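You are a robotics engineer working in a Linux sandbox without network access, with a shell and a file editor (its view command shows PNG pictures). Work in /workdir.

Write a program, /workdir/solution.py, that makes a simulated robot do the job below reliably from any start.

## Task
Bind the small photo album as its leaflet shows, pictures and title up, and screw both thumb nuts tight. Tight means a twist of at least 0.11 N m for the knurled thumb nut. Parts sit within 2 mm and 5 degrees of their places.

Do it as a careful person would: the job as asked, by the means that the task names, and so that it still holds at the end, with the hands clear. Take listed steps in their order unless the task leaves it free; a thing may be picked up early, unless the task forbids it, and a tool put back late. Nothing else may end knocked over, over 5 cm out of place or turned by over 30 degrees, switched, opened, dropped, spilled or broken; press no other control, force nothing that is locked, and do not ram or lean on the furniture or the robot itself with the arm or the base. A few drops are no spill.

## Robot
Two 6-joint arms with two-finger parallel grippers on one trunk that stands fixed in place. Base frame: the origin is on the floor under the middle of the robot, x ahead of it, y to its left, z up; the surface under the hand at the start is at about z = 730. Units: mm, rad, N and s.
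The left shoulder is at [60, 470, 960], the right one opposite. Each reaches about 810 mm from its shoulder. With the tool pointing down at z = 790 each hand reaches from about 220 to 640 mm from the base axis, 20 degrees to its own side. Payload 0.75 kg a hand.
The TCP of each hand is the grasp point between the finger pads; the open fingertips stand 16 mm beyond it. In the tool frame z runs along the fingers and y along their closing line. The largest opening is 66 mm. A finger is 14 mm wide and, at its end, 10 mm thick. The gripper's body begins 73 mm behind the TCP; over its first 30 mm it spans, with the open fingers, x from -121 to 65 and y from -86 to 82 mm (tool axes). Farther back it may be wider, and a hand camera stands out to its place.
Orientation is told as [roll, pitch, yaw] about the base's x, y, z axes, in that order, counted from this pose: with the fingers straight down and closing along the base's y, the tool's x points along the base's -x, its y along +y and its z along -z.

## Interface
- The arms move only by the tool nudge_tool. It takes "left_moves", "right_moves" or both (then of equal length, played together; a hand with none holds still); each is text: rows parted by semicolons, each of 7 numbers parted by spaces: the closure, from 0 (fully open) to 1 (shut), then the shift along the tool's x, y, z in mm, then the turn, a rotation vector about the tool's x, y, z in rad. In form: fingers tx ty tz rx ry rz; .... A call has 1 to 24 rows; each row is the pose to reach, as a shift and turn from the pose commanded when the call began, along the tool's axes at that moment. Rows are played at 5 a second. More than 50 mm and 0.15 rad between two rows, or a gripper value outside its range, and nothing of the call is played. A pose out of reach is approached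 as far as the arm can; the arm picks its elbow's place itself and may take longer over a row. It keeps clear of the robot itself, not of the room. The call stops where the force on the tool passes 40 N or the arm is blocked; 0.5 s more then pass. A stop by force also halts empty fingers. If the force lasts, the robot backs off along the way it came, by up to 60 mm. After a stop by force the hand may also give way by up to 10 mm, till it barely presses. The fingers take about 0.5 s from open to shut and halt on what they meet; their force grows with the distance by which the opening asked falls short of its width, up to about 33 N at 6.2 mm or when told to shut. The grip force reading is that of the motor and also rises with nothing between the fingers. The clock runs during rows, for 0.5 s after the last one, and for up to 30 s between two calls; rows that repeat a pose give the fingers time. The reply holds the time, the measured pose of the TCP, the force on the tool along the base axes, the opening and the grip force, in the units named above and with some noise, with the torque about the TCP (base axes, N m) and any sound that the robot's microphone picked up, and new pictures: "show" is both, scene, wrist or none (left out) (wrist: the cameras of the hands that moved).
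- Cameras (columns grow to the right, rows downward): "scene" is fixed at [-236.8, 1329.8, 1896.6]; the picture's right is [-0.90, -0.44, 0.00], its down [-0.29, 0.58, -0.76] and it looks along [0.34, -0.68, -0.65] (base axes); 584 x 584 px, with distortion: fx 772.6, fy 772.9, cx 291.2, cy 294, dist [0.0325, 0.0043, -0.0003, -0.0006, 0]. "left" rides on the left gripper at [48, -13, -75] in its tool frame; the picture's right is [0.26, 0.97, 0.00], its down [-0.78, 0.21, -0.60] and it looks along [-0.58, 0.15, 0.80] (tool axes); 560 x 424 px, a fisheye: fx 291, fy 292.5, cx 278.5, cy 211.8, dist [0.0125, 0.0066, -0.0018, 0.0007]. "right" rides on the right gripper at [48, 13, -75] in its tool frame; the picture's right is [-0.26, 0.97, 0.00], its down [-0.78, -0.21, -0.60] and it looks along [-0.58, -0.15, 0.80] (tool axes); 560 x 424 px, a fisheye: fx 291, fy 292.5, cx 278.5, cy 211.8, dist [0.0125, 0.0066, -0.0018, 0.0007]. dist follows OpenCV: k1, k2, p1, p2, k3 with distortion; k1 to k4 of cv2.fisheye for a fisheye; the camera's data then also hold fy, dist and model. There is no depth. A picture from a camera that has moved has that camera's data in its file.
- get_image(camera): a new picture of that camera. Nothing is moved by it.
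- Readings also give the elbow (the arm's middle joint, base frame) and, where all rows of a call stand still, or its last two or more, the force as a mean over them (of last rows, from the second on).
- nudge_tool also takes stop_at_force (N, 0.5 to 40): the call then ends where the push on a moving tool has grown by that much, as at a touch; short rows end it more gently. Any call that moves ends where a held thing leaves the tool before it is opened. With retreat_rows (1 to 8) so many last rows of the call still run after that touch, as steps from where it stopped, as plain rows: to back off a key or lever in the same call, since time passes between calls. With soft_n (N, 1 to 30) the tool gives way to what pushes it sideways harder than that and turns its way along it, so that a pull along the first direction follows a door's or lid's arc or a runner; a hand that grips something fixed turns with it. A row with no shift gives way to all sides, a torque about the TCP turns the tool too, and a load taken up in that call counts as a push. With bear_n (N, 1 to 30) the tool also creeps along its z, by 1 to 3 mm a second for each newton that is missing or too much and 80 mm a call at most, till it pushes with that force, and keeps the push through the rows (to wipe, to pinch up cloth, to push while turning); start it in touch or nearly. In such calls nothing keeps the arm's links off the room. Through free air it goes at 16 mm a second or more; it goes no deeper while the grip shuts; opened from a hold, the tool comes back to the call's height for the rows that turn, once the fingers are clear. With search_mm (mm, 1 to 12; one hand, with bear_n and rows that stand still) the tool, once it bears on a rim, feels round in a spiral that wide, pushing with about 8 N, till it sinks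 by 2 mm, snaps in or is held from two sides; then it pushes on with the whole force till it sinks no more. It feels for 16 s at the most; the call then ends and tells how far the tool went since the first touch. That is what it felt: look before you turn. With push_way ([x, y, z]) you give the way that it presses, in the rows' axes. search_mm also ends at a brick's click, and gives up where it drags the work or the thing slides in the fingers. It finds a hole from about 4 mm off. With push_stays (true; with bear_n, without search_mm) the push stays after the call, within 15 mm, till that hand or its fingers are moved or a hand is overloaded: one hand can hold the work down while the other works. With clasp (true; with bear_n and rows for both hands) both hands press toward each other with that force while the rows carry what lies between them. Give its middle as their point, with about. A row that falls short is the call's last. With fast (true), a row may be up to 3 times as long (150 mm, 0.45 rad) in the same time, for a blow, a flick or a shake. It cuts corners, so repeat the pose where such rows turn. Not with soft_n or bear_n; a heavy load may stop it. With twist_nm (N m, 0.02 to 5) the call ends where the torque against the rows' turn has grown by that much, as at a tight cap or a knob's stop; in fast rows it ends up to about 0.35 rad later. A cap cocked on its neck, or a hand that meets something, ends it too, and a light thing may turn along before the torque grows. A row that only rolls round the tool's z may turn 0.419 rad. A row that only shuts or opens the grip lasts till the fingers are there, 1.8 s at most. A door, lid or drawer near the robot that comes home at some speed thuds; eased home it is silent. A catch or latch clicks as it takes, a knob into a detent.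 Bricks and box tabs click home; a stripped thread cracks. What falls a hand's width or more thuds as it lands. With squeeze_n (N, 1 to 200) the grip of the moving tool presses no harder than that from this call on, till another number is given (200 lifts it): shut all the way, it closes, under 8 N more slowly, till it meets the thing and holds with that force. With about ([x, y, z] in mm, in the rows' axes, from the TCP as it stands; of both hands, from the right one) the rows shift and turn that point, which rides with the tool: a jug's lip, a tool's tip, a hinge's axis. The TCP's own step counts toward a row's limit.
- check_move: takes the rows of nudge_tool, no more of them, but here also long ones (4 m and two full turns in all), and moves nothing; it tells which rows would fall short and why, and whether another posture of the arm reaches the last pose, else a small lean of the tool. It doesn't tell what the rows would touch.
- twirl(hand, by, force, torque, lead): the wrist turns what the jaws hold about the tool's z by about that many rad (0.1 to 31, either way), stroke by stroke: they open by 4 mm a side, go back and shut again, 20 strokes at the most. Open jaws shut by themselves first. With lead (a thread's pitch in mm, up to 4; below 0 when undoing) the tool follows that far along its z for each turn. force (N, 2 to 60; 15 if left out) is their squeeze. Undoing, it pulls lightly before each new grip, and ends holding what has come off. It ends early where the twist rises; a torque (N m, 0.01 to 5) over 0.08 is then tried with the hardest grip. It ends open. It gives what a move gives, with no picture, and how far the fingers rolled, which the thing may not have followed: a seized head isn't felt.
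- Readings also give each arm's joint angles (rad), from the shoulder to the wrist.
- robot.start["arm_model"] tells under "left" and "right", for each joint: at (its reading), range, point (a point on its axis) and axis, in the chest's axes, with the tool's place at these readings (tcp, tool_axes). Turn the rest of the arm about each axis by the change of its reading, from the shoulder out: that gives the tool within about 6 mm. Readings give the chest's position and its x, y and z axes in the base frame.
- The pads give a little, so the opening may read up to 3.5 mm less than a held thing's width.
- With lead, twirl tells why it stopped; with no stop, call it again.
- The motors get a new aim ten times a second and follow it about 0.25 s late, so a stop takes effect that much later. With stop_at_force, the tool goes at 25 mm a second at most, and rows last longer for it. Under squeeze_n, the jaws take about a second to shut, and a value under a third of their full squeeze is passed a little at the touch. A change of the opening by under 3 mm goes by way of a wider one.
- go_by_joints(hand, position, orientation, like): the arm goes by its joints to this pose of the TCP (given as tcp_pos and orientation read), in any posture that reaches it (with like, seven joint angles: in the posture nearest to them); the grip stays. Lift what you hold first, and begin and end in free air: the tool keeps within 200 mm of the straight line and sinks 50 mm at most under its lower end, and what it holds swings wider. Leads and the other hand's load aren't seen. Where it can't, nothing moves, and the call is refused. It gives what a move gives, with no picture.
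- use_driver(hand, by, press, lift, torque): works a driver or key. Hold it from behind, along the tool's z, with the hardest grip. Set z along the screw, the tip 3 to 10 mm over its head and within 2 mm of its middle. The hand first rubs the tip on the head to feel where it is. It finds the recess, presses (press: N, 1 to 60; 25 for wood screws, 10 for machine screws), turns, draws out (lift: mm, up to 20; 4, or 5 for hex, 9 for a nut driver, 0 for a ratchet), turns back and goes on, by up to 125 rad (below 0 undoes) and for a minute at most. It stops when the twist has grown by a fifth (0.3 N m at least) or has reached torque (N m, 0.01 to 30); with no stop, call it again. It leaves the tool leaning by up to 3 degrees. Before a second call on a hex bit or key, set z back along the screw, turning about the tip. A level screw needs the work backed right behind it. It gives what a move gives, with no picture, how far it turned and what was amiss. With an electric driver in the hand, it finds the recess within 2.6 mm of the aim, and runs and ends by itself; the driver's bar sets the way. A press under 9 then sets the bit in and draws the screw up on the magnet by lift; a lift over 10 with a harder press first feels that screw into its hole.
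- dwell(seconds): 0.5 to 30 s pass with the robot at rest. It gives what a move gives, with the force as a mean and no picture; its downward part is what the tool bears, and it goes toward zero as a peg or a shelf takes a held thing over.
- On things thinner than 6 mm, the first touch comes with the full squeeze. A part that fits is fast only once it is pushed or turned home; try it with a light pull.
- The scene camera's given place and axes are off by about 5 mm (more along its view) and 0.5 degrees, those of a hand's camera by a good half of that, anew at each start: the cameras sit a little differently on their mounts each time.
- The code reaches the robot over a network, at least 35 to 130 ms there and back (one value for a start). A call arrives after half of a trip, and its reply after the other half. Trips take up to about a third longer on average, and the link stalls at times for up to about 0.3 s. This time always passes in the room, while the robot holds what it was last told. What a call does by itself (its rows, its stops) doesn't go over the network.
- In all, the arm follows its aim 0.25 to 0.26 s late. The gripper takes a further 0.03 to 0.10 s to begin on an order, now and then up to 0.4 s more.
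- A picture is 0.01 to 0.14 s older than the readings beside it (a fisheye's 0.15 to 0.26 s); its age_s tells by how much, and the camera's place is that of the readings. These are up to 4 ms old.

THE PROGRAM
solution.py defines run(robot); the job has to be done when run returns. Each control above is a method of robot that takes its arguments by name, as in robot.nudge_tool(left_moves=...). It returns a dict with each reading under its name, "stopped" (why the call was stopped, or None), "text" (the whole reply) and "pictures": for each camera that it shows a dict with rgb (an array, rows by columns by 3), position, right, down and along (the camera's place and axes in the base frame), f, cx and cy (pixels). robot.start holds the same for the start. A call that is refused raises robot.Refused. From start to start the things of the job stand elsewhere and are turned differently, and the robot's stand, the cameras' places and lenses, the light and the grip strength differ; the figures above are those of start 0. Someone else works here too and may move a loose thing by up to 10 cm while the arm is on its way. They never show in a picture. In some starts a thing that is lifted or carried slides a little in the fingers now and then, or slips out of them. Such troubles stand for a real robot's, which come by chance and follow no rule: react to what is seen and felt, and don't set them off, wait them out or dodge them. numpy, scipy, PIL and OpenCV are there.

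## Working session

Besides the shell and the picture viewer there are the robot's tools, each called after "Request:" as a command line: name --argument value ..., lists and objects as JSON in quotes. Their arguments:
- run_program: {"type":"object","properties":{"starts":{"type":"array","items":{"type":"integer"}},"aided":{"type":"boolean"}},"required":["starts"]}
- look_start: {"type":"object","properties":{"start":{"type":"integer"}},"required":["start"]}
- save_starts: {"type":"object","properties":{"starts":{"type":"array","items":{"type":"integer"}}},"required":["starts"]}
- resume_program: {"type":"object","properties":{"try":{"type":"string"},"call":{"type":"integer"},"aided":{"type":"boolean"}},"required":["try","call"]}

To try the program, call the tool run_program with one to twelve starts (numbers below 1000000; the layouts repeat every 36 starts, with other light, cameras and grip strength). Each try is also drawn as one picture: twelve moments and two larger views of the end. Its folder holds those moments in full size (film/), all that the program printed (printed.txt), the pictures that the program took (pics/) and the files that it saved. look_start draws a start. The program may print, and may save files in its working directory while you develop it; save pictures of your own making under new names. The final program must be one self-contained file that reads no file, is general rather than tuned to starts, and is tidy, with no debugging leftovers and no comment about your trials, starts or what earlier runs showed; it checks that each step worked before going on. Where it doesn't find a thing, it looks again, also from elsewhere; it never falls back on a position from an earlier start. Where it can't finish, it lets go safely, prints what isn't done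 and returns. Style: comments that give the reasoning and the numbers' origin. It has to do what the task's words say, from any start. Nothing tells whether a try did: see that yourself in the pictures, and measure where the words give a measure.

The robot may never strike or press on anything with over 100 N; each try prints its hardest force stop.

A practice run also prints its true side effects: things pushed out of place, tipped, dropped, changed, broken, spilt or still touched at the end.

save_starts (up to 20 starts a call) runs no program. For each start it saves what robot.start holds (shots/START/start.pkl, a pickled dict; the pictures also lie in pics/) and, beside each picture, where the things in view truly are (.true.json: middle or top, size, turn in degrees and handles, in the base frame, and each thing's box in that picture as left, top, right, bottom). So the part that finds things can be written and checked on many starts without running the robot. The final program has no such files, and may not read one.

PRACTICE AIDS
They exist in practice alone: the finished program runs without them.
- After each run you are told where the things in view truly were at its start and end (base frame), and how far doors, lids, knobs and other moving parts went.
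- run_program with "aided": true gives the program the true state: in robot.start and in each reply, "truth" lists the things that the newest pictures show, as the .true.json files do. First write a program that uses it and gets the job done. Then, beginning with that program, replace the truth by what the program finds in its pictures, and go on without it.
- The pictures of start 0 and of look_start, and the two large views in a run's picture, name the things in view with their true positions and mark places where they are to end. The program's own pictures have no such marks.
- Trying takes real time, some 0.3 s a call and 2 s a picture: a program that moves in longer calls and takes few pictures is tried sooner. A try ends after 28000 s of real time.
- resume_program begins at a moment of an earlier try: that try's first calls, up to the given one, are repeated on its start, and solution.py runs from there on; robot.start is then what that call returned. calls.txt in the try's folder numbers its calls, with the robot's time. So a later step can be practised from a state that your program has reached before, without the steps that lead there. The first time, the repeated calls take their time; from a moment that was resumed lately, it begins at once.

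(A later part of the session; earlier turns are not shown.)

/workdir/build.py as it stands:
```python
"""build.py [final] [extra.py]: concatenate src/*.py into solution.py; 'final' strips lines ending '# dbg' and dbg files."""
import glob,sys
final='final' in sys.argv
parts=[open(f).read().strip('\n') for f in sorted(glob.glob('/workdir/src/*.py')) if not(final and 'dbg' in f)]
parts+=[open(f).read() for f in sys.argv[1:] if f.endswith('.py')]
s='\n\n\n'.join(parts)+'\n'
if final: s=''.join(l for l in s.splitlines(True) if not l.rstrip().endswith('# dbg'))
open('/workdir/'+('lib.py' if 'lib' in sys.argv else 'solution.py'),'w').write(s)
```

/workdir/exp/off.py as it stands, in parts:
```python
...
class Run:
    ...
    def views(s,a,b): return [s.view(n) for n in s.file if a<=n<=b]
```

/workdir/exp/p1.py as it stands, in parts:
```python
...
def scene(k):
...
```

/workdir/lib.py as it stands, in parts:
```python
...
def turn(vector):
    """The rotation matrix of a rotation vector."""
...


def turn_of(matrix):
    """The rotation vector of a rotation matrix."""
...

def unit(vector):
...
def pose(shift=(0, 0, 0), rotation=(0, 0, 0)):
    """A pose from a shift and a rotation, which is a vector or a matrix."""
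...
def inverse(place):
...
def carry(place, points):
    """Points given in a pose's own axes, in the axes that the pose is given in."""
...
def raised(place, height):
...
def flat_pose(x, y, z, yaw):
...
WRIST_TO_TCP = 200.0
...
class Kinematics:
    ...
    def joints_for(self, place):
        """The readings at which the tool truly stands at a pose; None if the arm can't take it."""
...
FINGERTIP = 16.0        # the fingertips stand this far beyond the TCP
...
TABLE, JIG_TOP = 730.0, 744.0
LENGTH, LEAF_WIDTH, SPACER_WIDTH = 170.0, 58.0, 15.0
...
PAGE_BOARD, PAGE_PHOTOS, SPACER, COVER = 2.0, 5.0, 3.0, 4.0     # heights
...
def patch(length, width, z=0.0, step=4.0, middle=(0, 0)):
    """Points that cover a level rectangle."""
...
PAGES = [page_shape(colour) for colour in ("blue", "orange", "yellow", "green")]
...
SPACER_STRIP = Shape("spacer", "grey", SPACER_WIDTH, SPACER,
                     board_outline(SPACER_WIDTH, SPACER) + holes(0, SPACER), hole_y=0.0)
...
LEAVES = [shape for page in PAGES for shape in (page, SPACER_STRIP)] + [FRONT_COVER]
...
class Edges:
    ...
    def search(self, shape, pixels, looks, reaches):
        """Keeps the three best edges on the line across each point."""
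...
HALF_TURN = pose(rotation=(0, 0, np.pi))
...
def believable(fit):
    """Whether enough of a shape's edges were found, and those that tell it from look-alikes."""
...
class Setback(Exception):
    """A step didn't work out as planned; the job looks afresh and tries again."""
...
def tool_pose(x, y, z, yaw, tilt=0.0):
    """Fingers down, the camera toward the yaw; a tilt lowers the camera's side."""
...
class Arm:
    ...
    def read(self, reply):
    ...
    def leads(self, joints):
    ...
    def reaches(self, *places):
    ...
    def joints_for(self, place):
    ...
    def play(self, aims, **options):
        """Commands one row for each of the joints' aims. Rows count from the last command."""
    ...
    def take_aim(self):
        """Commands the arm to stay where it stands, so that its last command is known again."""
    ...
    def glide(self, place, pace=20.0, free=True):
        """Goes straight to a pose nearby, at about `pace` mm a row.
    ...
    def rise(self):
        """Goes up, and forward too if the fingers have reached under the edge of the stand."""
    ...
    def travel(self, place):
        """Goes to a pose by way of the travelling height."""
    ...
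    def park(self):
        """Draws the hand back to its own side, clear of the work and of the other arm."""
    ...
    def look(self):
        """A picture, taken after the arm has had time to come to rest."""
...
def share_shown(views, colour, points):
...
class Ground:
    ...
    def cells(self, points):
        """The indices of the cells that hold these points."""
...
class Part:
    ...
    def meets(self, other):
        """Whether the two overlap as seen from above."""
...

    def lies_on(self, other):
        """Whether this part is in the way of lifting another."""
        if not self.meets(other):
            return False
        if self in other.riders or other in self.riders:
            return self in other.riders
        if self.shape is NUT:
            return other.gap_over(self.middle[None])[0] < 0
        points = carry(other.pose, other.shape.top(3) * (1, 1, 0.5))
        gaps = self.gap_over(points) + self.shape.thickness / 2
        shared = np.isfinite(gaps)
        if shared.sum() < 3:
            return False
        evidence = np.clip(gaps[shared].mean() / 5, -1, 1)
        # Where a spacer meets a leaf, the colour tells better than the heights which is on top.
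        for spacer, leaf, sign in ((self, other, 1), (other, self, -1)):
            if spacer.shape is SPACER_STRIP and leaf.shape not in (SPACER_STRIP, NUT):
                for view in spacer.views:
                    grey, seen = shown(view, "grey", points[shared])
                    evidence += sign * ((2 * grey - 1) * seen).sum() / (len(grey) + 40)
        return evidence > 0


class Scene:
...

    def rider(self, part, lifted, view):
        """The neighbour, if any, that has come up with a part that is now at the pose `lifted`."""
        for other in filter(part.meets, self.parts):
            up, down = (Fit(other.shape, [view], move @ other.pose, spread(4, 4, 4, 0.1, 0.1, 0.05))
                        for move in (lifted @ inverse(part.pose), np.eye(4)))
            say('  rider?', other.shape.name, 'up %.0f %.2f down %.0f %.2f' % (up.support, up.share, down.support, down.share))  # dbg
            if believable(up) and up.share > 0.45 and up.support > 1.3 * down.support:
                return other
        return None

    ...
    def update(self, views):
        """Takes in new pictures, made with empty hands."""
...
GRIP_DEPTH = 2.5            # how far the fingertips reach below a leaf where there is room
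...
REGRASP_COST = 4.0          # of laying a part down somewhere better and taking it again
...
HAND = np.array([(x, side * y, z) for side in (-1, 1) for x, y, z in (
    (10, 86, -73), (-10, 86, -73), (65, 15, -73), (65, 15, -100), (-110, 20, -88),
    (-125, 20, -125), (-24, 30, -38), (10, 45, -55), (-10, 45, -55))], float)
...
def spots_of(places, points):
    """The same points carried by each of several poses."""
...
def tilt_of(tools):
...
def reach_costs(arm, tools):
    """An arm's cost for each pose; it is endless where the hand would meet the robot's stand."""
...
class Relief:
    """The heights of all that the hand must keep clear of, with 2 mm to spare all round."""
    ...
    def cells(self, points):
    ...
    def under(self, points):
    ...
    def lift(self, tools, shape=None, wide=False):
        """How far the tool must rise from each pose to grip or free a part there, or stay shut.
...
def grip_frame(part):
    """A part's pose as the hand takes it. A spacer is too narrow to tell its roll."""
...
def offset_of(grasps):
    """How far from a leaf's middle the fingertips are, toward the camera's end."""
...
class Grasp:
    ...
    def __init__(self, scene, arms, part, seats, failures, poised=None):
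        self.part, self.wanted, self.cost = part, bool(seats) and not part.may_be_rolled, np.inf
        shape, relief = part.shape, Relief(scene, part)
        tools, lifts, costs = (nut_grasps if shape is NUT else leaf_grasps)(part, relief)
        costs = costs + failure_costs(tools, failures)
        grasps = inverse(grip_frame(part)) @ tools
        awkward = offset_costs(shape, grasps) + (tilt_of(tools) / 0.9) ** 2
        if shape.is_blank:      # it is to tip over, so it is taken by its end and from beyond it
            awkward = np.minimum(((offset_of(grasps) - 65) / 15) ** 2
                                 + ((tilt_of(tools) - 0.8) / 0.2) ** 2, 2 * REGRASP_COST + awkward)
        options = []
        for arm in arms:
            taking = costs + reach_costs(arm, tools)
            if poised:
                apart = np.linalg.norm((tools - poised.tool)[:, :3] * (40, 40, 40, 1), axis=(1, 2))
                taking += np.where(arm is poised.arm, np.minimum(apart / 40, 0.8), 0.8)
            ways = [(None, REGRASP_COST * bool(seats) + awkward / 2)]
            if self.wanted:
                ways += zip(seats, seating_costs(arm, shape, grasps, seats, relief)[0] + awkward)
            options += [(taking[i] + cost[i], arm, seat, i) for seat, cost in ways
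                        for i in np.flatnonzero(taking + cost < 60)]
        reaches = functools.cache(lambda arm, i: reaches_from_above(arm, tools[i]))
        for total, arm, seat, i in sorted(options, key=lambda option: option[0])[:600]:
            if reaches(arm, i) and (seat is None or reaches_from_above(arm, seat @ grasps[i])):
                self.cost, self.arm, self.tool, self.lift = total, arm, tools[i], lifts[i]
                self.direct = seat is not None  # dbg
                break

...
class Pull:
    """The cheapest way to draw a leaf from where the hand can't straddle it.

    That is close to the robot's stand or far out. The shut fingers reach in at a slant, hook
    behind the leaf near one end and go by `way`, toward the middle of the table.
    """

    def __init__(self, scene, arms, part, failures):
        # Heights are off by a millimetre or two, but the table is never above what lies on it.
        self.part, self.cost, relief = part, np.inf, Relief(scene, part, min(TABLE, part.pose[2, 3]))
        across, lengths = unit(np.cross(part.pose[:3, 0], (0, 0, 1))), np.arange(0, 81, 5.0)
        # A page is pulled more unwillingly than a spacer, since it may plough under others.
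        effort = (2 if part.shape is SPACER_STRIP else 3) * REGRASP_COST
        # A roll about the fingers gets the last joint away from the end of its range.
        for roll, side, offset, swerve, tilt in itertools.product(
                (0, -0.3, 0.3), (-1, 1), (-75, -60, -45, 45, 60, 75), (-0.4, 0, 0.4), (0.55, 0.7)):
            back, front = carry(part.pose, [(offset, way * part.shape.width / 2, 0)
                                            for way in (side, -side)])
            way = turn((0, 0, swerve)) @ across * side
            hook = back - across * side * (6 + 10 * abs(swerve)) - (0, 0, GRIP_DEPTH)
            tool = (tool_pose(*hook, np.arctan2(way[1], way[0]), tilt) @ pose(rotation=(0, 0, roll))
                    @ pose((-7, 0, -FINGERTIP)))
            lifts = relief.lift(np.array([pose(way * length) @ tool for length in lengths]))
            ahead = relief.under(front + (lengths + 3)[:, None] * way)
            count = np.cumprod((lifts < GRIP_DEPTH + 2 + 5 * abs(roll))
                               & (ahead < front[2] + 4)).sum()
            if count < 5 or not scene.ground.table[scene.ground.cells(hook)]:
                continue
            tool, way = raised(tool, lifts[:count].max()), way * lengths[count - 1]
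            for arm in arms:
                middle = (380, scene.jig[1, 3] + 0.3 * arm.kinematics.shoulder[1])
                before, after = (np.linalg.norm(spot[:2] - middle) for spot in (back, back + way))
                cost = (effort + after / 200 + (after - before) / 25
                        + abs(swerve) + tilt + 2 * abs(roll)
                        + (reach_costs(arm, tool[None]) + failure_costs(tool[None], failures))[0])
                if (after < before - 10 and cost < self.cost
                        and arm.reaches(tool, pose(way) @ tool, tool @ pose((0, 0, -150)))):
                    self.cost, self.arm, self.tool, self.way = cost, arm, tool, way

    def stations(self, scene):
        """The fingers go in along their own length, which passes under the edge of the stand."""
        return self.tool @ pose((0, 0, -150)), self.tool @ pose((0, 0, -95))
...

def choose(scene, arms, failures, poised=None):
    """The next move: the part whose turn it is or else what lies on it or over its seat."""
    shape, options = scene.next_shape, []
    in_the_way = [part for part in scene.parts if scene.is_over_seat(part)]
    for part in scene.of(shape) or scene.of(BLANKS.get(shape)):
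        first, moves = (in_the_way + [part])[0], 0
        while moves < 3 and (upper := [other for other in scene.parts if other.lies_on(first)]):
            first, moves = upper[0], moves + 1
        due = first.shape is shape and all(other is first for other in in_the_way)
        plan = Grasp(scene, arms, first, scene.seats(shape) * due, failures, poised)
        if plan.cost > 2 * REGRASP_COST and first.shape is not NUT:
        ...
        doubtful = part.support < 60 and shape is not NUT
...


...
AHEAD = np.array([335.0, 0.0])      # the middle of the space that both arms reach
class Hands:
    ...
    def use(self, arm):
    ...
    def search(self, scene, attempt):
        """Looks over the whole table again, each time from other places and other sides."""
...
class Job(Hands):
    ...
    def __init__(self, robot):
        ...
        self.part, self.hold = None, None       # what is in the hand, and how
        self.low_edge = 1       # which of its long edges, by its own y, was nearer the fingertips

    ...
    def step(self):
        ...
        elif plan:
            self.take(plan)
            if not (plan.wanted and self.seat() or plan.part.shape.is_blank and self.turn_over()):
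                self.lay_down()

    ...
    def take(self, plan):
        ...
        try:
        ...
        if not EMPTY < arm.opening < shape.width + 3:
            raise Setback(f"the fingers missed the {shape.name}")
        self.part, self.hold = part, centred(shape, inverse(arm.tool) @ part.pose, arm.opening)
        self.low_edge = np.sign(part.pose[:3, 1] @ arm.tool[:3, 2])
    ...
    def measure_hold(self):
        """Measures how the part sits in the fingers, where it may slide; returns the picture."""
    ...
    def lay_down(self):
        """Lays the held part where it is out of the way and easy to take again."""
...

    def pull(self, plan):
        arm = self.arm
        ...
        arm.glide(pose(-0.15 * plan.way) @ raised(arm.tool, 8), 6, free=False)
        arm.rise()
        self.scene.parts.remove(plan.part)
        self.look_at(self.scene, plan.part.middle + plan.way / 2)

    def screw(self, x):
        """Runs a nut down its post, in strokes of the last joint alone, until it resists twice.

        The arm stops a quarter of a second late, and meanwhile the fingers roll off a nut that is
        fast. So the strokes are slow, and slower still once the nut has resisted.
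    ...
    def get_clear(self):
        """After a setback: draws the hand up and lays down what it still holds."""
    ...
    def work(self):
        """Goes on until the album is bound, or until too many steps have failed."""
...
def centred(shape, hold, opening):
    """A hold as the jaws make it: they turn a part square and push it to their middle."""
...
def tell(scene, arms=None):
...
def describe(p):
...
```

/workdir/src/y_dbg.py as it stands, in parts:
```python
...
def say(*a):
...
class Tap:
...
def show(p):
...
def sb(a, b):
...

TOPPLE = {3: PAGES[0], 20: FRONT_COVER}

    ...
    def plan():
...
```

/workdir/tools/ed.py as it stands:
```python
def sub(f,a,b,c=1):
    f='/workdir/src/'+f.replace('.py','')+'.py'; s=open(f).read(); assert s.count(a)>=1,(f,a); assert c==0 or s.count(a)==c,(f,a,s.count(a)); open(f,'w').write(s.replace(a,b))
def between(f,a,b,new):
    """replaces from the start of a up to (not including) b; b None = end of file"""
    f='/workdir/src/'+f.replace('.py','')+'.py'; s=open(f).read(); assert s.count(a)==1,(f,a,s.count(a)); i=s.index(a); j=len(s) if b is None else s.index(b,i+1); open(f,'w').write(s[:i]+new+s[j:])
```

```bash
cd /workdir; cp -r src src_027
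PYTHONPATH=tools python - <<'EOF'
from ed import *
# ---- scene: wedge detection
sub('h_scene','''    def lies_on(self, other):
        """Whether this part is in the way of lifting another."""
        if not self.meets(other):
            return False
''','''    def is_wedged_in(self, page):
        """Whether this is a spacer that runs over a page's board and on under its photos."""
        if self.shape is not SPACER_STRIP or not page.shape.is_page:
            return False
        points = carry(self.pose, patch(LENGTH - 4, 6, SPACER, 2))
        x, y, _ = carry(inverse(page.pose), points).T
        board, photos = (points[(abs(x) < 80) & (low < y) & (y < high)]
                         for low, high in ((13, 27), (-24, 5)))
        return (len(board) > 15 and len(photos) > 40 and bool(self.views)
                and share_shown(self.views, "grey", board) > 0.6
                and share_shown(self.views, "grey", photos) < 0.2)

    def lies_on(self, other):
        """Whether this part is in the way of lifting another."""
        if not self.meets(other):
            return False
        if self.is_wedged_in(other) or other.is_wedged_in(self):
            return self.shape.is_page
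''')
sub('h_scene','''    def rider(self, part, lifted, view):
        """The neighbour, if any, that has come up with a part that is now at the pose `lifted`."""
        for other in filter(part.meets, self.parts):
''','''    def wedge_in(self, part):
        """The spacer, if any, that is stuck in a part."""
        return next((other for other in self.parts if other.is_wedged_in(part)), None)

    def burden_of(self, part):
        """The first part, if any, that lies on a part or on the spacer that is stuck in it."""
        wedge = self.wedge_in(part)
        return next((other for other in self.parts if other is not part
                     and (other.lies_on(part) or wedge and other.lies_on(wedge))), None)

    def rider(self, part, lifted, view):
        """The neighbour, if any, that has come up with a part that is now at the pose `lifted`."""
        for other in filter(part.meets, self.parts):
''')
sub('h_scene','''            if believable(up) and up.share > 0.45 and up.support > 1.3 * down.support:
''','''            if (believable(up) and up.share > 0.45 and up.support > 1.3 * down.support
                    and not other.is_wedged_in(part)):
''')
# ---- planning
sub('i_planning','''        while moves < 3 and (upper := [other for other in scene.parts if other.lies_on(first)]):
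            first, moves = upper[0], moves + 1
''','''        while moves < 3 and (upper := scene.burden_of(first)):
            first, moves = upper, moves + 1
''')
sub('i_planning','''        self.part, self.wanted, self.cost = part, bool(seats) and not part.may_be_rolled, np.inf
''','''        self.part, self.wedge, self.cost = part, scene.wedge_in(part), np.inf
        self.wanted = bool(seats) and not part.may_be_rolled and not self.wedge
''')
sub('i_planning','''        options = []
        for arm in arms:
            taking =''','''        if self.wedge:          # the hand keeps away from the spacer, to make room for the other
            crossing = spots_of(inverse(tools), [self.wedge.middle])[:, 0, 0]
            awkward = (((offset_of(grasps) - 40) / 20) ** 2 + ((tilt_of(tools) - 0.5) / 0.3) ** 2
                       + 4 * REGRASP_COST * (crossing > 0))
        options = []
        for arm in arms:
            taking =''')
between('i_planning','''    That is close to the robot's stand or far out.''','''            tool, way = raised(tool, lifts[:count].max())''','''    That is close to the robot's stand or far out. The shut fingers reach in at a slant, hook
    behind the leaf and go by `way`, toward the middle of the table.
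    """

    def __init__(self, scene, arms, part, failures):
        # Heights are off by a millimetre or two, but the table is never above what lies on it.
        place, half = grip_frame(part), part.shape.width / 2
        self.part, self.cost, relief = part, np.inf, Relief(scene, part, min(TABLE, place[2, 3]))
        across, lengths = unit(np.cross(place[:3, 0], (0, 0, 1))), np.arange(0, 91, 5.0)
        # A page is pulled more unwillingly than a spacer, since it may plough under others.
        effort = (2 if part.shape is SPACER_STRIP else 3) * REGRASP_COST
        # Hooked at its middle, a leaf slides as it lies and needs room all along. Hooked near an
        # end, it turns, and its other end swings back toward the table's edge: a second choice.
        hooks = [(0, 0, np.linspace(-85, 85, 35))]
        hooks += itertools.product((-75, -60, -45, 45, 60, 75), (-0.4, 0, 0.4), [None])
        # A roll about the fingers gets the last joint away from the end of its range.
        for (offset, swerve, edge), roll, side, tilt in itertools.product(
                hooks, (0, -0.3, 0.3), (-1, 1), (0.55, 0.7)):
            back = carry(place, (offset, side * half, 0))
            front = carry(place, [(x, -side * half, 0) for x in ([offset] if offset else edge)])
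            way = turn((0, 0, swerve)) @ across * side
            hook = back - across * side * (6 + 10 * abs(swerve)) - (0, 0, GRIP_DEPTH)
            tool = (tool_pose(*hook, np.arctan2(way[1], way[0]), tilt) @ pose(rotation=(0, 0, roll))
                    @ pose((-7, 0, -FINGERTIP)))
            lifts = relief.lift(np.array([pose(way * length) @ tool for length in lengths]))
            ahead = relief.under(front + (lengths + 3)[:, None, None] * way)
            count = np.cumprod((lifts < GRIP_DEPTH + 2 + 5 * abs(roll))
                               & (ahead < front[:, 2] + 4).all(1)).sum()
            if count < 5 or not scene.ground.table[scene.ground.cells(hook)]:
                continue
''')
sub('i_planning','''                        + abs(swerve) + tilt + 2 * abs(roll)
''','''                        + abs(swerve) + tilt + 2 * abs(roll) + 2 * bool(offset)
''')
sub('i_planning','''def choose(scene, arms, failures, poised=None):''','''def plan_parting(holder, helper, hold, wedge):
    """Where one hand can hold a page in the air while the other draws a spacer out of it.

    `wedge` is the spacer's pose in the page's axes. Returns the page's pose and, in its axes, the
    helper's pose at the spacer and at the end of the pull.
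    """
    end = max((wedge, wedge @ HALF_TURN), key=lambda end: abs(carry(end, (LENGTH / 2, 0, 0))[1]))
    grasp = end @ tool_pose(68, 0, SPACER / 2, 0, 0.85) @ pose((0, 0, -4))
    drawn = pose(unit((grasp - inverse(hold))[:3, 3] * (1, 1, 0)) * 130) @ grasp
    places = np.array([flat_pose(x, y, 830, yaw) for x in range(300, 481, 45)
                       for y in range(-150, 151, 50) for yaw in np.arange(24) * np.pi / 12])
    holding, gripping = places @ inverse(hold), places @ grasp
    # The farther each wrist is on its own side, the more room the arms have.
    wrists = [spots_of(tools, [(0, 0, -WRIST_TO_TCP)])[:, 0] for tools in (holding, gripping)]
    room = (wrists[0] - wrists[1])[:, 1] * np.sign(holder.kinematics.shoulder[1])
    costs = (reach_costs(holder, holding) + reach_costs(helper, gripping)
             + reach_costs(helper, places @ drawn) - room / 100
             + np.linalg.norm(places[:, :2, 3] - AHEAD - (30, 60), axis=1) / 300)
    for i in np.argsort(costs)[:np.isfinite(costs).sum()]:
        if (room[i] > 100 and holder.reaches(holding[i], raised(holding[i], 40))
                and helper.reaches(gripping[i], gripping[i] @ pose((0, 0, -90)), places[i] @ drawn)):
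            return places[i], grasp, drawn
    raise Setback("the hands can't both reach the page that has a spacer stuck in it")


def choose(scene, arms, failures, poised=None):''')
# ---- job
sub('k_job','''        self.low_edge = 1 ''','''        self.waiting = None     # the same for the left hand, while both hold something
        self.low_edge = 1 ''')
sub('k_job','''            self.take(plan)
            if not (plan.wanted''','''            wedge = plan.wedge and inverse(plan.part.pose) @ plan.wedge.pose
            self.take(plan)
            if plan.wedge:
                self.unwedge(plan.wedge, wedge)
            elif not (plan.wanted''')
sub('k_job','''            raise Setback(f"the fingers missed the {shape.name}")
''','''            self.scene.parts.remove(part)       # if it is there, the next pictures will show it
            raise Setback(f"the fingers missed the {shape.name}")
''')
sub('k_job','''    def pull(self, plan):''','''    def unwedge(self, spacer, wedge):
        """Draws a spacer out of the held page with the other hand, and lays both down."""
        holder, (left, right) = self.arm, self.arms
        helper = right if holder is left else left
        place, grasp, drawn = plan_parting(holder, helper, self.hold, wedge)
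        say('  parting', show(place), show(grasp), show(drawn), holder.joints_for(place @ inverse(self.hold)), helper.joints_for(place @ grasp))  # dbg
        holder.travel(place @ inverse(self.hold))
        self.measure_hold()
        place = holder.tool @ self.hold
        try:
            helper.grip(40)
            helper.travel(place @ grasp @ pose((0, 0, -90)))
            helper.glide(place @ grasp, 10)
            helper.look()  # dbg
            helper.grip(0)
            say('  gripped', sb(place @ grasp, helper.tool), helper.opening)  # dbg
            if not abs(helper.opening - SPACER_WIDTH) < 4:
                raise Setback("the second hand missed the spacer")
            grip = centred(SPACER_STRIP, inverse(helper.tool) @ place @ wedge, helper.opening)
            experiment(self, holder, helper, place, grasp, drawn, wedge)  # dbg
        except Setback:
            helper.take_aim()
            helper.grip(40)
            helper.glide(helper.tool @ pose((0, 0, -70)))
            helper.park()
            raise
        # The left hand waits, since the table reaches under it there.
        loads = {holder: (self.part, self.hold), helper: (spacer, grip)}
        self.arm, (self.part, self.hold), self.waiting = right, loads[right], loads[left]
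        left.park()
        self.get_clear()

    def pull(self, plan):''')
sub('k_job','''        arm.rise()
        if self.part:
            self.lay_down()
''','''        arm.rise()
        if self.part:
            self.lay_down()
        if self.waiting:
            self.use(self.arms[0])
            (self.part, self.hold), self.waiting = self.waiting, None
            self.get_clear()
''')
EOF
python - <<'EOF'
s=open('/workdir/src/y_dbg.py').read()
i=s.index('TOPPLE = ')
open('/workdir/src/topple_hook.txt','w').write(s[i:])
s=s[:i]+'''def start_number():
    import re
    m = re.search(r'start(\\d+)', os.getcwd())
    return int(m.group(1)) if m else 0


def topple(job):
    """wedge experiment: the wedged page is due first"""
    global CAP
    for part in job.scene.parts:
        if job.scene.wedge_in(part):
            say('WEDGE', part.shape.name, show(inverse(part.pose) @ job.scene.wedge_in(part).pose))
            LEAVES[0] = part.shape
    CAP = 170


def experiment(job, holder, helper, place, grasp, drawn, wedge):
    global CAP
    CAP = 0
    variant = start_number() // 36 % 3
    a0, b0 = holder.tool, helper.tool
    own = inverse(place)

    def log(tag):
        r = helper.last
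        holder.read(r)
        rot = own[:3, :3]
        say('   ', tag, 'A', rot @ (holder.tool - a0)[:3, 3], np.degrees(rot @ turn_of(holder.tool[:3, :3] @ a0[:3, :3].T)), 'B', rot @ (helper.tool - b0)[:3, 3],
            np.degrees(rot @ turn_of(helper.tool[:3, :3] @ b0[:3, :3].T)), 'FA', rot @ r[holder.side + '_wrist_force'], 'FB', rot @ r[helper.side + '_wrist_force'], holder.opening, helper.opening)

    def go(target, tag, rows=5):
        q0, q1 = helper.aim, helper.joints_for(target)
        q1 = q1 + helper.leads(q1).mean(0)
        helper.play([q0 + (q1 - q0) * k / rows for k in range(1, rows + 1)] + [q1] * 2)
        log(tag)
    axis = unit((grasp - wedge)[:3, 3] * (1, 1, 0))
    way = axis if variant == 0 else unit((drawn - grasp)[:3, 3])
    say('variant', variant, 'way', way)
    log('start')
    move = np.eye(4)
    if variant == 2:
        t = (-9 - wedge[1, 3]) / wedge[1, 0]
        pivot = carry(wedge, (t, 0, 0))
        way = unit((pivot - inverse(job.hold)[:3, 3]) * (1, 1, 0))
        angle = np.arctan2(np.cross(axis, way)[2], axis @ way)
        for k in range(1, 6):
            trial = pose(pivot) @ pose(rotation=(0, 0, angle * k / 6)) @ pose(-pivot)
            if not helper.reaches(place @ trial @ own @ b0):
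                break
            move = trial
            go(place @ move @ own @ b0, 'arc %.0f' % np.degrees(angle * k / 6))
        helper.look()
    for d in (8, 16, 24, 35, 50, 70, 90, 110, 130):
        go(place @ pose(way * d) @ move @ own @ b0, 'pull %d' % d)
        if d in (50, 130):
            helper.look()
    holder.look()
'''
open('/workdir/src/y_dbg.py','w').write(s)
EOF
mv src/topple_hook.txt exp/; python build.py; python build.py lib; cat exp/p1.py | head -60
```

```text
"""planner dry run on the true layouts (parts' poses from centre/yaw; tilt direction guessed from foot/top)"""
from t6 import *
from lay import truth
class FA:
    def __init__(s,st,h): s.kinematics=Kinematics(st,h);s.side=h
    reaches=Arm.reaches
def scene(k):
    T=truth(k);j=[t for t in T if 'back c' in t['name']][0];sc=Scene(flat_pose(*j['centre'],np.radians(j['yaw'])));jx,jy=j['centre'][:2]
    sc.ground.table[:]=(sc.ground.SPOTS[...,0]>jx-160)&(sc.ground.SPOTS[...,1]>jy-260)
    sc.rests=[(flat_pose(*t['centre'][:2],730,np.radians(t['yaw'])),t['size'][0]) for t in T if 'rest' in t['name']]
    P=sc.ground.SPOTS;sc.ground.free[:]=(P[...,0]>jx-150)&(P[...,0]<jx+340)&(P[...,1]>jy-255)&(P[...,1]<jy+380)
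    todo=[]
    for t in T:
        sh=name2shape(t['name'])
        if sh and sh is not BACK_COVER: todo.append((t['centre'][2]-(20 if sh is SPACER_STRIP else 0),sh,t))
    for _,sh,t in sorted(todo,key=lambda a:a[0]):
        rl=Relief(sc,None);tl=np.radians(min(t['tilt'],180-t['tilt']));best=None
        for az in np.radians(np.arange(0,360,5)):
            p=flat_pose(*t['centre'],np.radians(t['yaw']))@pose(rotation=tl*np.array([np.cos(az),np.sin(az),0]))@pose((0,0,-sh.height/2))
            u=carry(p,patch(sh.length,sh.width,0,5));e=abs(u[:,2].min()-t['foot_top_z'][0])+np.maximum(0,rl.heights[rl.cells(u)]-u[:,2]).mean()*3
            if best is None or e<best[0]: best=(e,p)
        sc.parts.append(Part(sh,best[1]))
    return sc
def dry(k):
    st=pickle.load(open(f'/workdir/shots/{k}/start.pkl','rb'));A=[FA(st,h) for h in('left','right')];sc=scene(k);out=[]
    for sh in LEAVES+[NUT,NUT]:
        if not sc.of(sh): out.append('-');sc.stacked+=[sh]*(sh is not NUT);continue
        for n in range(6):
            G=[(Grasp(sc,A,p,sc.seats(sh),[]),[q for q in sc.parts if q.lies_on(p)]) for p in sc.of(sh)]
            g,b=min(G,key=lambda x:x[0].cost+6*len(x[1]))
            if b: g=Grasp(sc,A,b[0],[],[])
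            if g.part.shape is not NUT and g.cost>8:
                u=Pull(sc,A,g.part,[])
                if u.cost<g.cost:
                    p=g.part;e=np.sign((u.tool[:3,3]-p.middle)@p.pose[:3,0]);far=carry(p.pose,(-e*40,0,0));near=carry(p.pose,(e*65,0,0))+u.way*.85;d=unit(near-far)
                    out.append('(PULL%s%.0f %.0f)'%(u.arm.side[0],u.cost,np.linalg.norm(u.way)));p.pose=flat_pose(*(near-65*d)[:2],p.pose[2,3],np.arctan2(d[1],d[0]));continue
            if g.cost==np.inf: out.append(sh.name[:2]+'!NOGRASP%s'%g.part.middle.round());break
            p=g.part;gr=inverse(grip_frame(p))@g.tool
            tag='%s%s%.0f/%d'%(p.shape.name[:2],g.arm.side[0].upper(),g.cost,np.degrees(tilt_of(gr)).round())
            if g.cost>8: tag+=str(p.middle.round())
            if g.direct: out.append(tag);break
            if p.shape is NUT: gr=tool_pose(0,0,NUT_HEAD,0,np.clip(tilt_of(gr),TILTS[0],TILTS[-1]))@pose((0,0,NUT_DEPTH-FINGERTIP))
            pl=plan_parking(sc,A,g.arm,p,gr)
            if pl is None: out.append('(%s NOPARK)'%tag);break
            out.append('(%s%s^%d)'%('B:' if b else '',tag,pl[2,3]-730));p.pose=flat_pose(*pl[:2,3],746 if pl[2,3]>745 and max([0]+[Relief(sc,p).under(carry(pl,patch(100,2))).max()])>745 else 730,yaw_of(pl))
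        sc.parts.remove(g.part)
        if sh is NUT: sc.nutted[HOLE_X]=True
        else: sc.stacked.append(sh)
    print(k,' '.join(out),flush=True)
if __name__=='__main__':
    for k in sys.argv[1:]: dry(int(k))
```

```bash
cd /workdir/exp; cat > t28.py <<'EOF'
from off import *
import time
for name in ('027_start19','027_start20'):
    R=Run(name); S=R.scene
    S.update(R.views(0,56))
    page=[p for p in S.parts if S.wedge_in(p)][0]
    lib.LEAVES[0]=page.shape
    t=time.time(); p=choose(S,R.arms,[]); print(describe(p), time.time()-t)
    J=inverse(p.part.pose)@p.wedge.pose; print(show(J))
    hold=inverse(p.tool)@p.part.pose
    holder=p.arm; helper=[a for a in R.arms if a is not holder][0]
    t=time.time(); place,grasp,drawn=plan_parting(holder,helper,hold,J); print(time.time()-t)
    print(show(place),show(grasp),show(drawn),'A',show(place@inverse(hold)),holder.joints_for(place@inverse(hold)),'B',show(place@grasp),helper.joints_for(place@grasp))
    a=carry(place@inverse(hold),HAND); b=carry(place@grasp,HAND); print('gap',np.linalg.norm(a[:,None]-b,axis=2).min())
    lib.LEAVES[0]=PAGES[0]
R=Run('027_start8'); S=R.scene
S.stacked=LEAVES[:7]
S.update(R.views(385,438)); p=choose(S,R.arms,[]); print(describe(p))
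S.update(R.views(443,445)); print(describe(choose(S,R.arms,[],p)))
R=Run('027_start21'); S=R.scene
S.stacked=LEAVES[:7]
S.update(R.views(0,56));S.update(R.views(400,617)); tell(S); p=choose(S,R.arms,[]); print(describe(p))
S.update(R.views(621,623)); print(describe(choose(S,R.arms,[],p)))
EOF
python t28.py
sed -i "s/p=g.part;e=np.sign.*continue/p=g.part;o=carry(inverse(p.pose),carry(u.tool,(0,0,16)))[0];e=np.sign(o);far=carry(p.pose,(-e*40,0,0))+u.way*.9*(abs(o)<20);near=carry(p.pose,(e*65,0,0))+u.way*.9;d=unit(near-far)/; s/out.append('(PULL%s%.0f %.0f)'%(u.arm.side\[0\],u.cost,np.linalg.norm(u.way)))/out.append('(PULL%s%.0f %.0f o%.0f)'%(u.arm.side[0],u.cost,np.linalg.norm(u.way),o))/" p1.py
python - <<'EOF'
s=open('p1.py').read()
import re
i=s.index("                    p=g.part;e=np.sign"); j=s.index("\n",i)
s=s[:i]+"                    p=g.part;o=carry(inverse(p.pose),carry(u.tool,(0,0,16)))[0];e=np.sign(o);far=carry(p.pose,(-e*40,0,0))+u.way*.9*(abs(o)<20);near=carry(p.pose,(e*65,0,0))+u.way*.9;d=unit(near-far)"+s[j:]
open('p1.py','w').write(s)
EOF
NB=1 OMP_NUM_THREADS=1 python p1.py 7 8 9 17 21 25 31 0 5 35
```

```text
7 blL3/0 spL3/-15 (orR4/10^2) orR3/-10 (B:yeL0/10^2) (spL4/30^16) spL1/15 yeL0/5 (PULLl7 90 o45) (PULLl7 90 o-0) spL1/15 grL1/0 spL3/-15 frL1/-5 thL0/-5 thL1/15
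8 blL0/0 spL0/0 orR0/0 (B:yeL0/0^16) spL1/10 yeL0/0 (PULLl10 90 o58) (spL6/30^16) spL0/-10 grR0/0 (PULLl7 90 o-0) spL0/5 frL2/5 thR0/-5 thR0/10
9 blL1/10 spL1/5 orR0/0 spL1/10 yeL2/-10 spL2/15 grL0/0 (PULLl10 90 o0) sp!NOGRASP[nan nan nan] frL1/5 thR0/-5 thL2/-15
17 blL0/-5 (B:yeL0/40^16) spL2/20 (B:thR0/4^0) orR1/0 spL2/20 yeL0/-5 (spL4/-30^16) spL0/-5 grL1/0 (PULLl7 90 o-0) spL1/20 frL0/-5 thL0/5 thL0/5
21 blL4/5 spL1/15 (orR4/10^2) orL2/10 spL4/30 yeL1/5 (spL4/-20^16) spL0/0 grL1/0 (PULLl7 90 o2) spL2/20 frL0/0 thL0/0 thL1/10
25 blL0/0 spL1/15 (B:thR0/-13^0) orR0/0 (PULLr7 90 o75) spR4/5 yeL1/10 (PULLl8 90 o75) (PULLl8 90 o0) spL3/-15 (grR4/30^16) grR1/0 sp!NOGRASP[nan nan nan] frL1/5 thL0/0 thR1/20
31 blL0/5 spL0/0 orR0/10 spL1/15 yeL3/-25 spL1/20 grL1/0 (PULLl9 90 o-47) spL2/20 frL0/0 thR0/5 thR3/30
0 blL3/5 spL0/10 (orR4/5^16) orR1/10 spL1/10 yeL0/0 spL2/20 grL3/5 (spL4/-30^16) spL0/-5 frL0/0 thL0/0 thL1/10
5 blL3/5 spL0/0 orR0/5 spL1/5 (PULLl8 90 o75) (B:spL0/-30^16) yeL3/5 spL0/-5 grL2/5 (spL4/30^16) spL0/0 frL0/0 thL0/-5 thL0/5
35 blL3/15 spL3/25 orR0/5 (spL4/-5^16) spR1/10 (yeL8/0[466. 167. 743.]^16) yeR1/10 (spR4/-20^16) spR1/0 grR0/0 (PULLl8 90 o43) spL3/25 (frL7/35^16) frR1/10 thR1/-15 thR1/-15Traceback (most recent call last):
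  File "/workdir/exp/t28.py", line 8, in <module>
    t=time.time(); p=choose(S,R.arms,[]); print(describe(p), time.time()-t)
                     ~~~~~~^^^^^^^^^^^^^
  File "/workdir/lib.py", line 1841, in choose
    plan = Grasp(scene, arms, first, scene.seats(shape) * due, failures, poised)
  File "/workdir/lib.py", line 1648, in __init__
    crossing = spots_of(inverse(tools), [self.wedge.middle])[:, 0, 0]
                        ~~~~~~~^^^^^^^
  File "/workdir/lib.py", line 42, in inverse
    return pose(-place[:3, 3] @ place[:3, :3], place[:3, :3].T)
                ~~~~~~~~~~~~~~^~~~~~~~~~~~~~~
ValueError: matmul: Input operand 1 has a mismatch in its core dimension 0, with gufunc signature (n?,k),(k,m?)->(n?,m?) (size 3 is different from 4)
/workdir/lib.py:30: RuntimeWarning: invalid value encountered in divide
  return vector / np.linalg.norm(vector, axis=-1, keepdims=True)
/workdir/lib.py:1515: RuntimeWarning: invalid value encountered in cast
  index = np.clip(np.int32((points[..., :2] - self.CORNER) / self.CELL), 0, self.SIZE - 1)
```

```bash
cd /workdir; PYTHONPATH=tools python - <<'EOF'
from ed import *
sub('i_planning','''            crossing = spots_of(inverse(tools), [self.wedge.middle])[:, 0, 0]
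''','''            crossing = grasps[:, 0, 0] * carry(inverse(part.pose), self.wedge.middle)[0]
''')
EOF
python build.py; python build.py lib; cd exp; python t28.py
```

```text
Grasp yellow page left cost 5.0 at [397.3 243.3 742.8  15.1   0.7   8.5] n299 off 55 tilt 26 ask 3 lift 2.9  0.17073583602905273
[-67.9  46.4   2.8   2.8  -0.8 109.6]
0.0854494571685791
[390.   0. 830.   0.  -0. 165.] [ -91.5  113.3    7.9 -175.9   47.9  112.7] [-196.3  190.2    7.9 -175.9   47.9  112.7] A [330.1  15.2 846.4 176.8  25.  163.7] [ 1.2  0.6  1.5 -0.5  0.9  1.2] B [ 449.1 -133.1  837.9 -175.9   47.9  -82.3] [ 0.4  0.6  1.7  1.2  0.8 -2.1]
gap 107.66123064825489
Grasp yellow page left cost 4.0 at [471.7 292.9 742.5   6.1   2.7  69.9] n331 off 35 tilt 27 ask -3 lift 0.0  0.12432694435119629
[ 54.1 -12.2   0.5  -1.1   0.5 -63.5]
0.05409955978393555
[ 390. -100.  830.    0.   -0.  -30.] [ 85.9 -75.7   4.  178.3  49.2 -64.7] [ 197.8 -141.9    4.   178.3   49.2  -64.7] A [ 353.1  -77.9  843.4 -176.7   30.   151.7] [ 1.2  0.8  1.2 -0.4  0.8  0.8] B [ 426.6 -208.5  834.   178.3   49.2  -94.7] [ 0.3  0.5  2.   1.3  0.8 -2.2]
gap 89.09616193343341
Pull spacer left cost 10.0 at [199.5 321.9 728.3  -4.7   0.7  77.6] n223 off 58 tilt 30 ask -11 [ 87.9 -19.3   0. ]
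Pull spacer left cost 10.0 at [197.9 321.9 727.9 -13.8   0.7  78. ] n144 off 58 tilt 30 ask -13 [ 88.  -18.7   0. ]
  scene: spa [228, 389, 748, -3, 1, 84] n188; spa [424, 181, 744, 8, -8, 40] n150; fro [479, 106, 746, 1, 0, -2] n261; thu [347, 90, 729, -2, -2, 0] n88; thu [358, -70, 730, -2, -3, 0] n85 | rests [[480, 106, 87], [293, 378, 172]]
Grasp spacer left cost 4.1 at [423.5 180.8 743.6   8.4  -8.2  39.9] n150 off 25 tilt 2 ask 8 lift 0.3 
Grasp spacer left cost 4.1 at [423.5 180.8 743.6   8.4  -8.2  39.9] n150 off 25 tilt 2 ask 8 lift 0.3 
```

Request:
run_program --starts '[19,20,24,28,55,56,60,64,91,92,96,100]' --aided true

```text
start 19: the program ran to its end; ended at 314 s after 146 calls; force stops 0; side effects: none; picture: runs/028_start19/film.png
truly, at the start (base frame, mm): blue album page middle [496.0, 29.0, 748.0], turned 8.0 degrees; album spacer middle [309.0, 202.0, 747.0], turned -78.0 degrees; orange album page middle [329.0, -236.0, 740.0], turned 166.0 degrees; album spacer middle [325.0, 278.0, 759.0], turned -62.0 degrees; yellow album page middle [399.0, 243.0, 745.0], turned 8.0 degrees; album spacer middle [433.0, 119.0, 741.0], turned 27.0 degrees; green album page middle [511.0, -140.0, 748.0], turned 178.0 degrees; album spacer middle [495.0, 127.0, 747.0], turned 27.0 degrees; album front cover middle [548.0, -50.0, 748.0], turned 3.0 degrees; knurled thumb nut middle [276.0, -15.0, 737.0], turned 103.0 degrees; knurled thumb nut middle [312.0, -266.0, 737.0], turned -109.0 degrees; spacer rest middle [373.0, 216.0, 738.0], turned 12.0 degrees; album back cover middle [335.0, -50.0, 762.0], turned -90.0 degrees; page rest middle [548.0, -50.0, 738.0], turned -87.0 degrees; pink mailer right inner wall middle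 [370.0, 368.0, 731.0], turned to -0.0 degrees (shut 90.0, open 0.0); pink mailer right wall top middle [370.0, 398.0, 731.0], turned to -0.0 degrees (shut 90.0, open 0.0)
truly, at the end (base frame, mm): blue album page middle [496.0, 28.0, 748.0], turned 8.0 degrees; album spacer middle [308.0, 202.0, 747.0], turned -78.0 degrees; orange album page middle [329.0, -236.0, 740.0], turned 166.0 degrees; album spacer middle [431.0, 302.0, 749.0], turned -144.0 degrees; yellow album page middle [402.0, 221.0, 748.0], turned -78.0 degrees; album spacer middle [433.0, 119.0, 741.0], turned 27.0 degrees; green album page middle [511.0, -140.0, 748.0], turned 178.0 degrees; album spacer middle [495.0, 127.0, 747.0], turned 27.0 degrees; album front cover middle [548.0, -50.0, 748.0], turned 3.0 degrees; knurled thumb nut middle [276.0, -15.0, 737.0], turned 103.0 degrees; knurled thumb nut middle [312.0, -266.0, 737.0], turned -109.0 degrees; pink mailer middle [370.0, 545.0, 731.0], turned -90.0 degrees; pink mailer front wall middle [293.0, 545.0, 731.0], turned to 0.0 degrees (shut 90.0, open 0.0); pink mailer right front ear middle [294.0, 439.0, 731.0], turned to -0.0 degrees (shut 90.0, open 0.0); pink mailer right outer wall middle [370.0, 429.0, 731.0], turned to -0.0 degrees (shut 90.0, open 0.0); pink mailer right wall top middle [370.0, 398.0, 731.0], turned to -0.0 degrees (shut 90.0, open 0.0)
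truly, parts that move: pink mailer right inner wall turns from 90 (shut) to 0 (open) degrees: -0 at the start, -0 to -0 on the way, -0 at the end; pink mailer right wall top turns from 90 (shut) to 0 (open) degrees: -0 at the start, -0 to -0 on the way, -0 at the end; pink mailer right front ear turns from 90 (shut) to 0 (open) degrees: -0 at the start, -0 to -0 on the way, -0 at the end; pink mailer right outer wall turns from 90 (shut) to 0 (open) degrees: -0 at the start, -0 to -0 on the way, -0 at the end; pink mailer right back ear turns from 90 (shut) to 0 (open) degrees: 0 at the start, 0 to 0 on the way, 0 at the end; pink mailer right lid wing turns from 90 (shut) to 0 (open) degrees: 0 at the start, 0 to 0 on the way, 0 at the end; pink mailer back wall turns from 90 (shut) to 0 (open) degrees: -0 at the start, -0 to -0 on the way, -0 at the end; pink mailer front wall turns from 90 (shut) to 0 (open) degrees: 0 at the start, 0 to 0 on the way, 0 at the end
setbacks 2 calls 130 cpu 41
The last setback was that the right hand was stopped in row 7 (right hand): the held thing left the tool; the commanded pose is now the measured one.
Not done: the yellow page isn't on the posts; the spacer isn't on the posts; the orange page isn't on the posts; the spacer isn't on the posts; the yellow page isn't on the posts; the spacer isn't on the posts; the green page isn't on the posts; the spacer isn't on the posts; the front cover isn't on the posts; a thumb nut isn't tight; a thumb nut isn't tight.

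start 20: the program ran to its end; ended at 233 s after 106 calls; force stops 0; side effects: none; picture: runs/028_start20/film.png
truly, at the start (base frame, mm): blue album page middle [308.0, 224.0, 747.0], turned -87.0 degrees; album spacer middle [523.0, 62.0, 747.0], turned 171.0 degrees; orange album page middle [531.0, -198.0, 748.0], turned 31.0 degrees; album spacer middle [357.0, 282.0, 747.0], turned -88.0 degrees; yellow album page middle [477.0, 293.0, 746.0], turned 70.0 degrees; album spacer middle [401.0, 283.0, 747.0], turned -88.0 degrees; green album page middle [566.0, -87.0, 748.0], turned 4.0 degrees; album spacer middle [506.0, 340.0, 742.0], turned 7.0 degrees; album front cover middle [560.0, 1.0, 748.0], turned 4.0 degrees; knurled thumb nut middle [323.0, -136.0, 737.0], turned -153.0 degrees; knurled thumb nut middle [344.0, -193.0, 737.0], turned -137.0 degrees; album back cover middle [385.0, 0.0, 762.0], turned -90.0 degrees; page rest middle [560.0, 1.0, 738.0], turned -86.0 degrees; spacer rest middle [379.0, 283.0, 738.0], turned 2.0 degrees
truly, at the end (base frame, mm): blue album page middle [308.0, 224.0, 747.0], turned -87.0 degrees; album spacer middle [523.0, 62.0, 747.0], turned 171.0 degrees; orange album page middle [531.0, -198.0, 748.0], turned 31.0 degrees; album spacer middle [357.0, 282.0, 747.0], turned -88.0 degrees; yellow album page middle [540.0, 146.0, 748.0], turned 19.0 degrees; album spacer middle [401.0, 283.0, 747.0], turned -88.0 degrees; green album page middle [566.0, -87.0, 748.0], turned 4.0 degrees; album spacer middle [596.0, 152.0, 749.0], turned -42.0 degrees; album front cover middle [560.0, 1.0, 748.0], turned 4.0 degrees; knurled thumb nut middle [323.0, -136.0, 737.0], turned -153.0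 degrees; knurled thumb nut middle [344.0, -193.0, 737.0], turned -137.0 degrees; pink mailer right front ear middle [344.0, 489.0, 731.0], turned to -0.0 degrees (shut 90.0, open 0.0); pink mailer right outer wall middle [419.0, 479.0, 731.0], turned to -0.0 degrees (shut 90.0, open 0.0); pink mailer front wall middle [343.0, 595.0, 731.0], turned to 0.0 degrees (shut 90.0, open 0.0); pink mailer right wall top middle [419.0, 448.0, 731.0], turned to -0.0 degrees (shut 90.0, open 0.0); pink mailer right inner wall middle [419.0, 418.0, 731.0], turned to -0.0 degrees (shut 90.0, open 0.0)
truly, parts that move: pink mailer right front ear turns from 90 (shut) to 0 (open) degrees: -0 at the start, -0 to -0 on the way, -0 at the end; pink mailer right inner wall turns from 90 (shut) to 0 (open) degrees: -0 at the start, -0 to -0 on the way, -0 at the end; pink mailer right wall top turns from 90 (shut) to 0 (open) degrees: -0 at the start, -0 to -0 on the way, -0 at the end; pink mailer right outer wall turns from 90 (shut) to 0 (open) degrees: -0 at the start, -0 to -0 on the way, -0 at the end; pink mailer right back ear turns from 90 (shut) to 0 (open) degrees: 0 at the start, 0 to 0 on the way, 0 at the end; pink mailer right lid wing turns from 90 (shut) to 0 (open) degrees: 0 at the start, 0 to 0 on the way, 0 at the end; pink mailer front wall turns from 90 (shut) to 0 (open) degrees: 0 at the start, 0 to 0 on the way, 0 at the end
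setbacks 1 calls 92 cpu 29
The last setback was that the right hand was stopped in row 5 (right hand): the held thing left the tool; the commanded pose is now the measured one.
Not done: the yellow page isn't on the posts; the spacer isn't on the posts; the orange page isn't on the posts; the spacer isn't on the posts; the yellow page isn't on the posts; the spacer isn't on the posts; the green page isn't on the posts; the spacer isn't on the posts; the front cover isn't on the posts; a thumb nut isn't tight; a thumb nut isn't tight.

start 24: the program ran to its end; ended at 476 s after 223 calls; force stops 0; side effects: none; picture: runs/028_start24/film.png
truly, at the start (base frame, mm): blue album page middle [529.0, 238.0, 744.0], turned 90.0 degrees; album spacer middle [278.0, 476.0, 743.0], turned -93.0 degrees; orange album page middle [397.0, -82.0, 741.0], turned 3.0 degrees; album spacer middle [311.0, 395.0, 747.0], turned -96.0 degrees; yellow album page middle [420.0, 431.0, 750.0], turned 159.0 degrees; album spacer middle [521.0, 297.0, 748.0], turned -20.0 degrees; green album page middle [525.0, 18.0, 748.0], turned -2.0 degrees; album spacer middle [398.0, 386.0, 747.0], turned -96.0 degrees; album front cover middle [527.0, 107.0, 748.0], turned -2.0 degrees; knurled thumb nut middle [631.0, -107.0, 737.0], turned -145.0 degrees; knurled thumb nut middle [299.0, -127.0, 738.0], turned -31.0 degrees; album back cover middle [335.0, 100.0, 762.0], turned -90.0 degrees; spacer rest middle [332.0, 392.0, 738.0], turned -6.0 degrees; page rest middle [527.0, 107.0, 738.0], turned -92.0 degrees; pink mailer right inner wall middle [370.0, 518.0, 731.0], turned to -0.0 degrees (shut 90.0, open 0.0); pink mailer right wall top middle [370.0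, 548.0, 731.0], turned to -0.0 degrees (shut 90.0, open 0.0)
truly, at the end (base frame, mm): blue album page middle [411.0, -21.0, 751.0], turned -134.0 degrees; album spacer middle [278.0, 476.0, 743.0], turned -93.0 degrees; orange album page middle [397.0, -82.0, 741.0], turned 3.0 degrees; album spacer middle [311.0, 395.0, 747.0], turned -96.0 degrees; yellow album page middle [420.0, 431.0, 750.0], turned 160.0 degrees; album spacer middle [376.0, -68.0, 747.0], turned 115.0 degrees; green album page middle [523.0, 18.0, 748.0], turned -1.0 degrees; album spacer middle [398.0, 386.0, 747.0], turned -96.0 degrees; album front cover middle [525.0, 107.0, 748.0], turned -1.0 degrees; knurled thumb nut middle [631.0, -107.0, 737.0], turned -145.0 degrees; knurled thumb nut middle [299.0, -127.0, 738.0], turned -31.0 degrees; pink mailer right inner wall middle [370.0, 518.0, 731.0], turned to -0.0 degrees (shut 90.0, open 0.0); pink mailer right wall top middle [370.0, 548.0, 731.0], turned to -0.0 degrees (shut 90.0, open 0.0); pink mailer right outer wall middle [370.0, 579.0, 731.0], turned to -0.0 degrees (shut 90.0, open 0.0); pink mailer right front ear middle [294.0, 589.0, 731.0], turned to -0.0 degrees (shut 90.0, open 0.0); spacer rest middle [332.0, 392.0, 738.0], turned -6.0 degrees
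truly, parts that move: pink mailer right inner wall turns from 90 (shut) to 0 (open) degrees: -0 at the start, -0 to -0 on the way, -0 at the end; pink mailer right wall top turns from 90 (shut) to 0 (open) degrees: -0 at the start, -0 to -0 on the way, -0 at the end; pink mailer right front ear turns from 90 (shut) to 0 (open) degrees: -0 at the start, -0 to -0 on the way, -0 at the end; pink mailer right outer wall turns from 90 (shut) to 0 (open) degrees: -0 at the start, -0 to -0 on the way, -0 at the end; pink mailer right back ear turns from 90 (shut) to 0 (open) degrees: 0 at the start, 0 to 0 on the way, 0 at the end
setbacks 6 calls 218 cpu 57
The last setback was that the right hand was stopped in row 5 (left hand): the held thing left the tool; the commanded pose is now the measured one.
Not done: the blue page isn't on the posts; the spacer isn't on the posts; the orange page isn't on the posts; the spacer isn't on the posts; the yellow page isn't on the posts; the spacer isn't on the posts; the green page isn't on the posts; the spacer isn't on the posts; the front cover isn't on the posts; a thumb nut isn't tight; a thumb nut isn't tight.

start 28: the program ran to its end; ended at 394 s after 196 calls; force stops 0; side effects: none; picture: runs/028_start28/film.png
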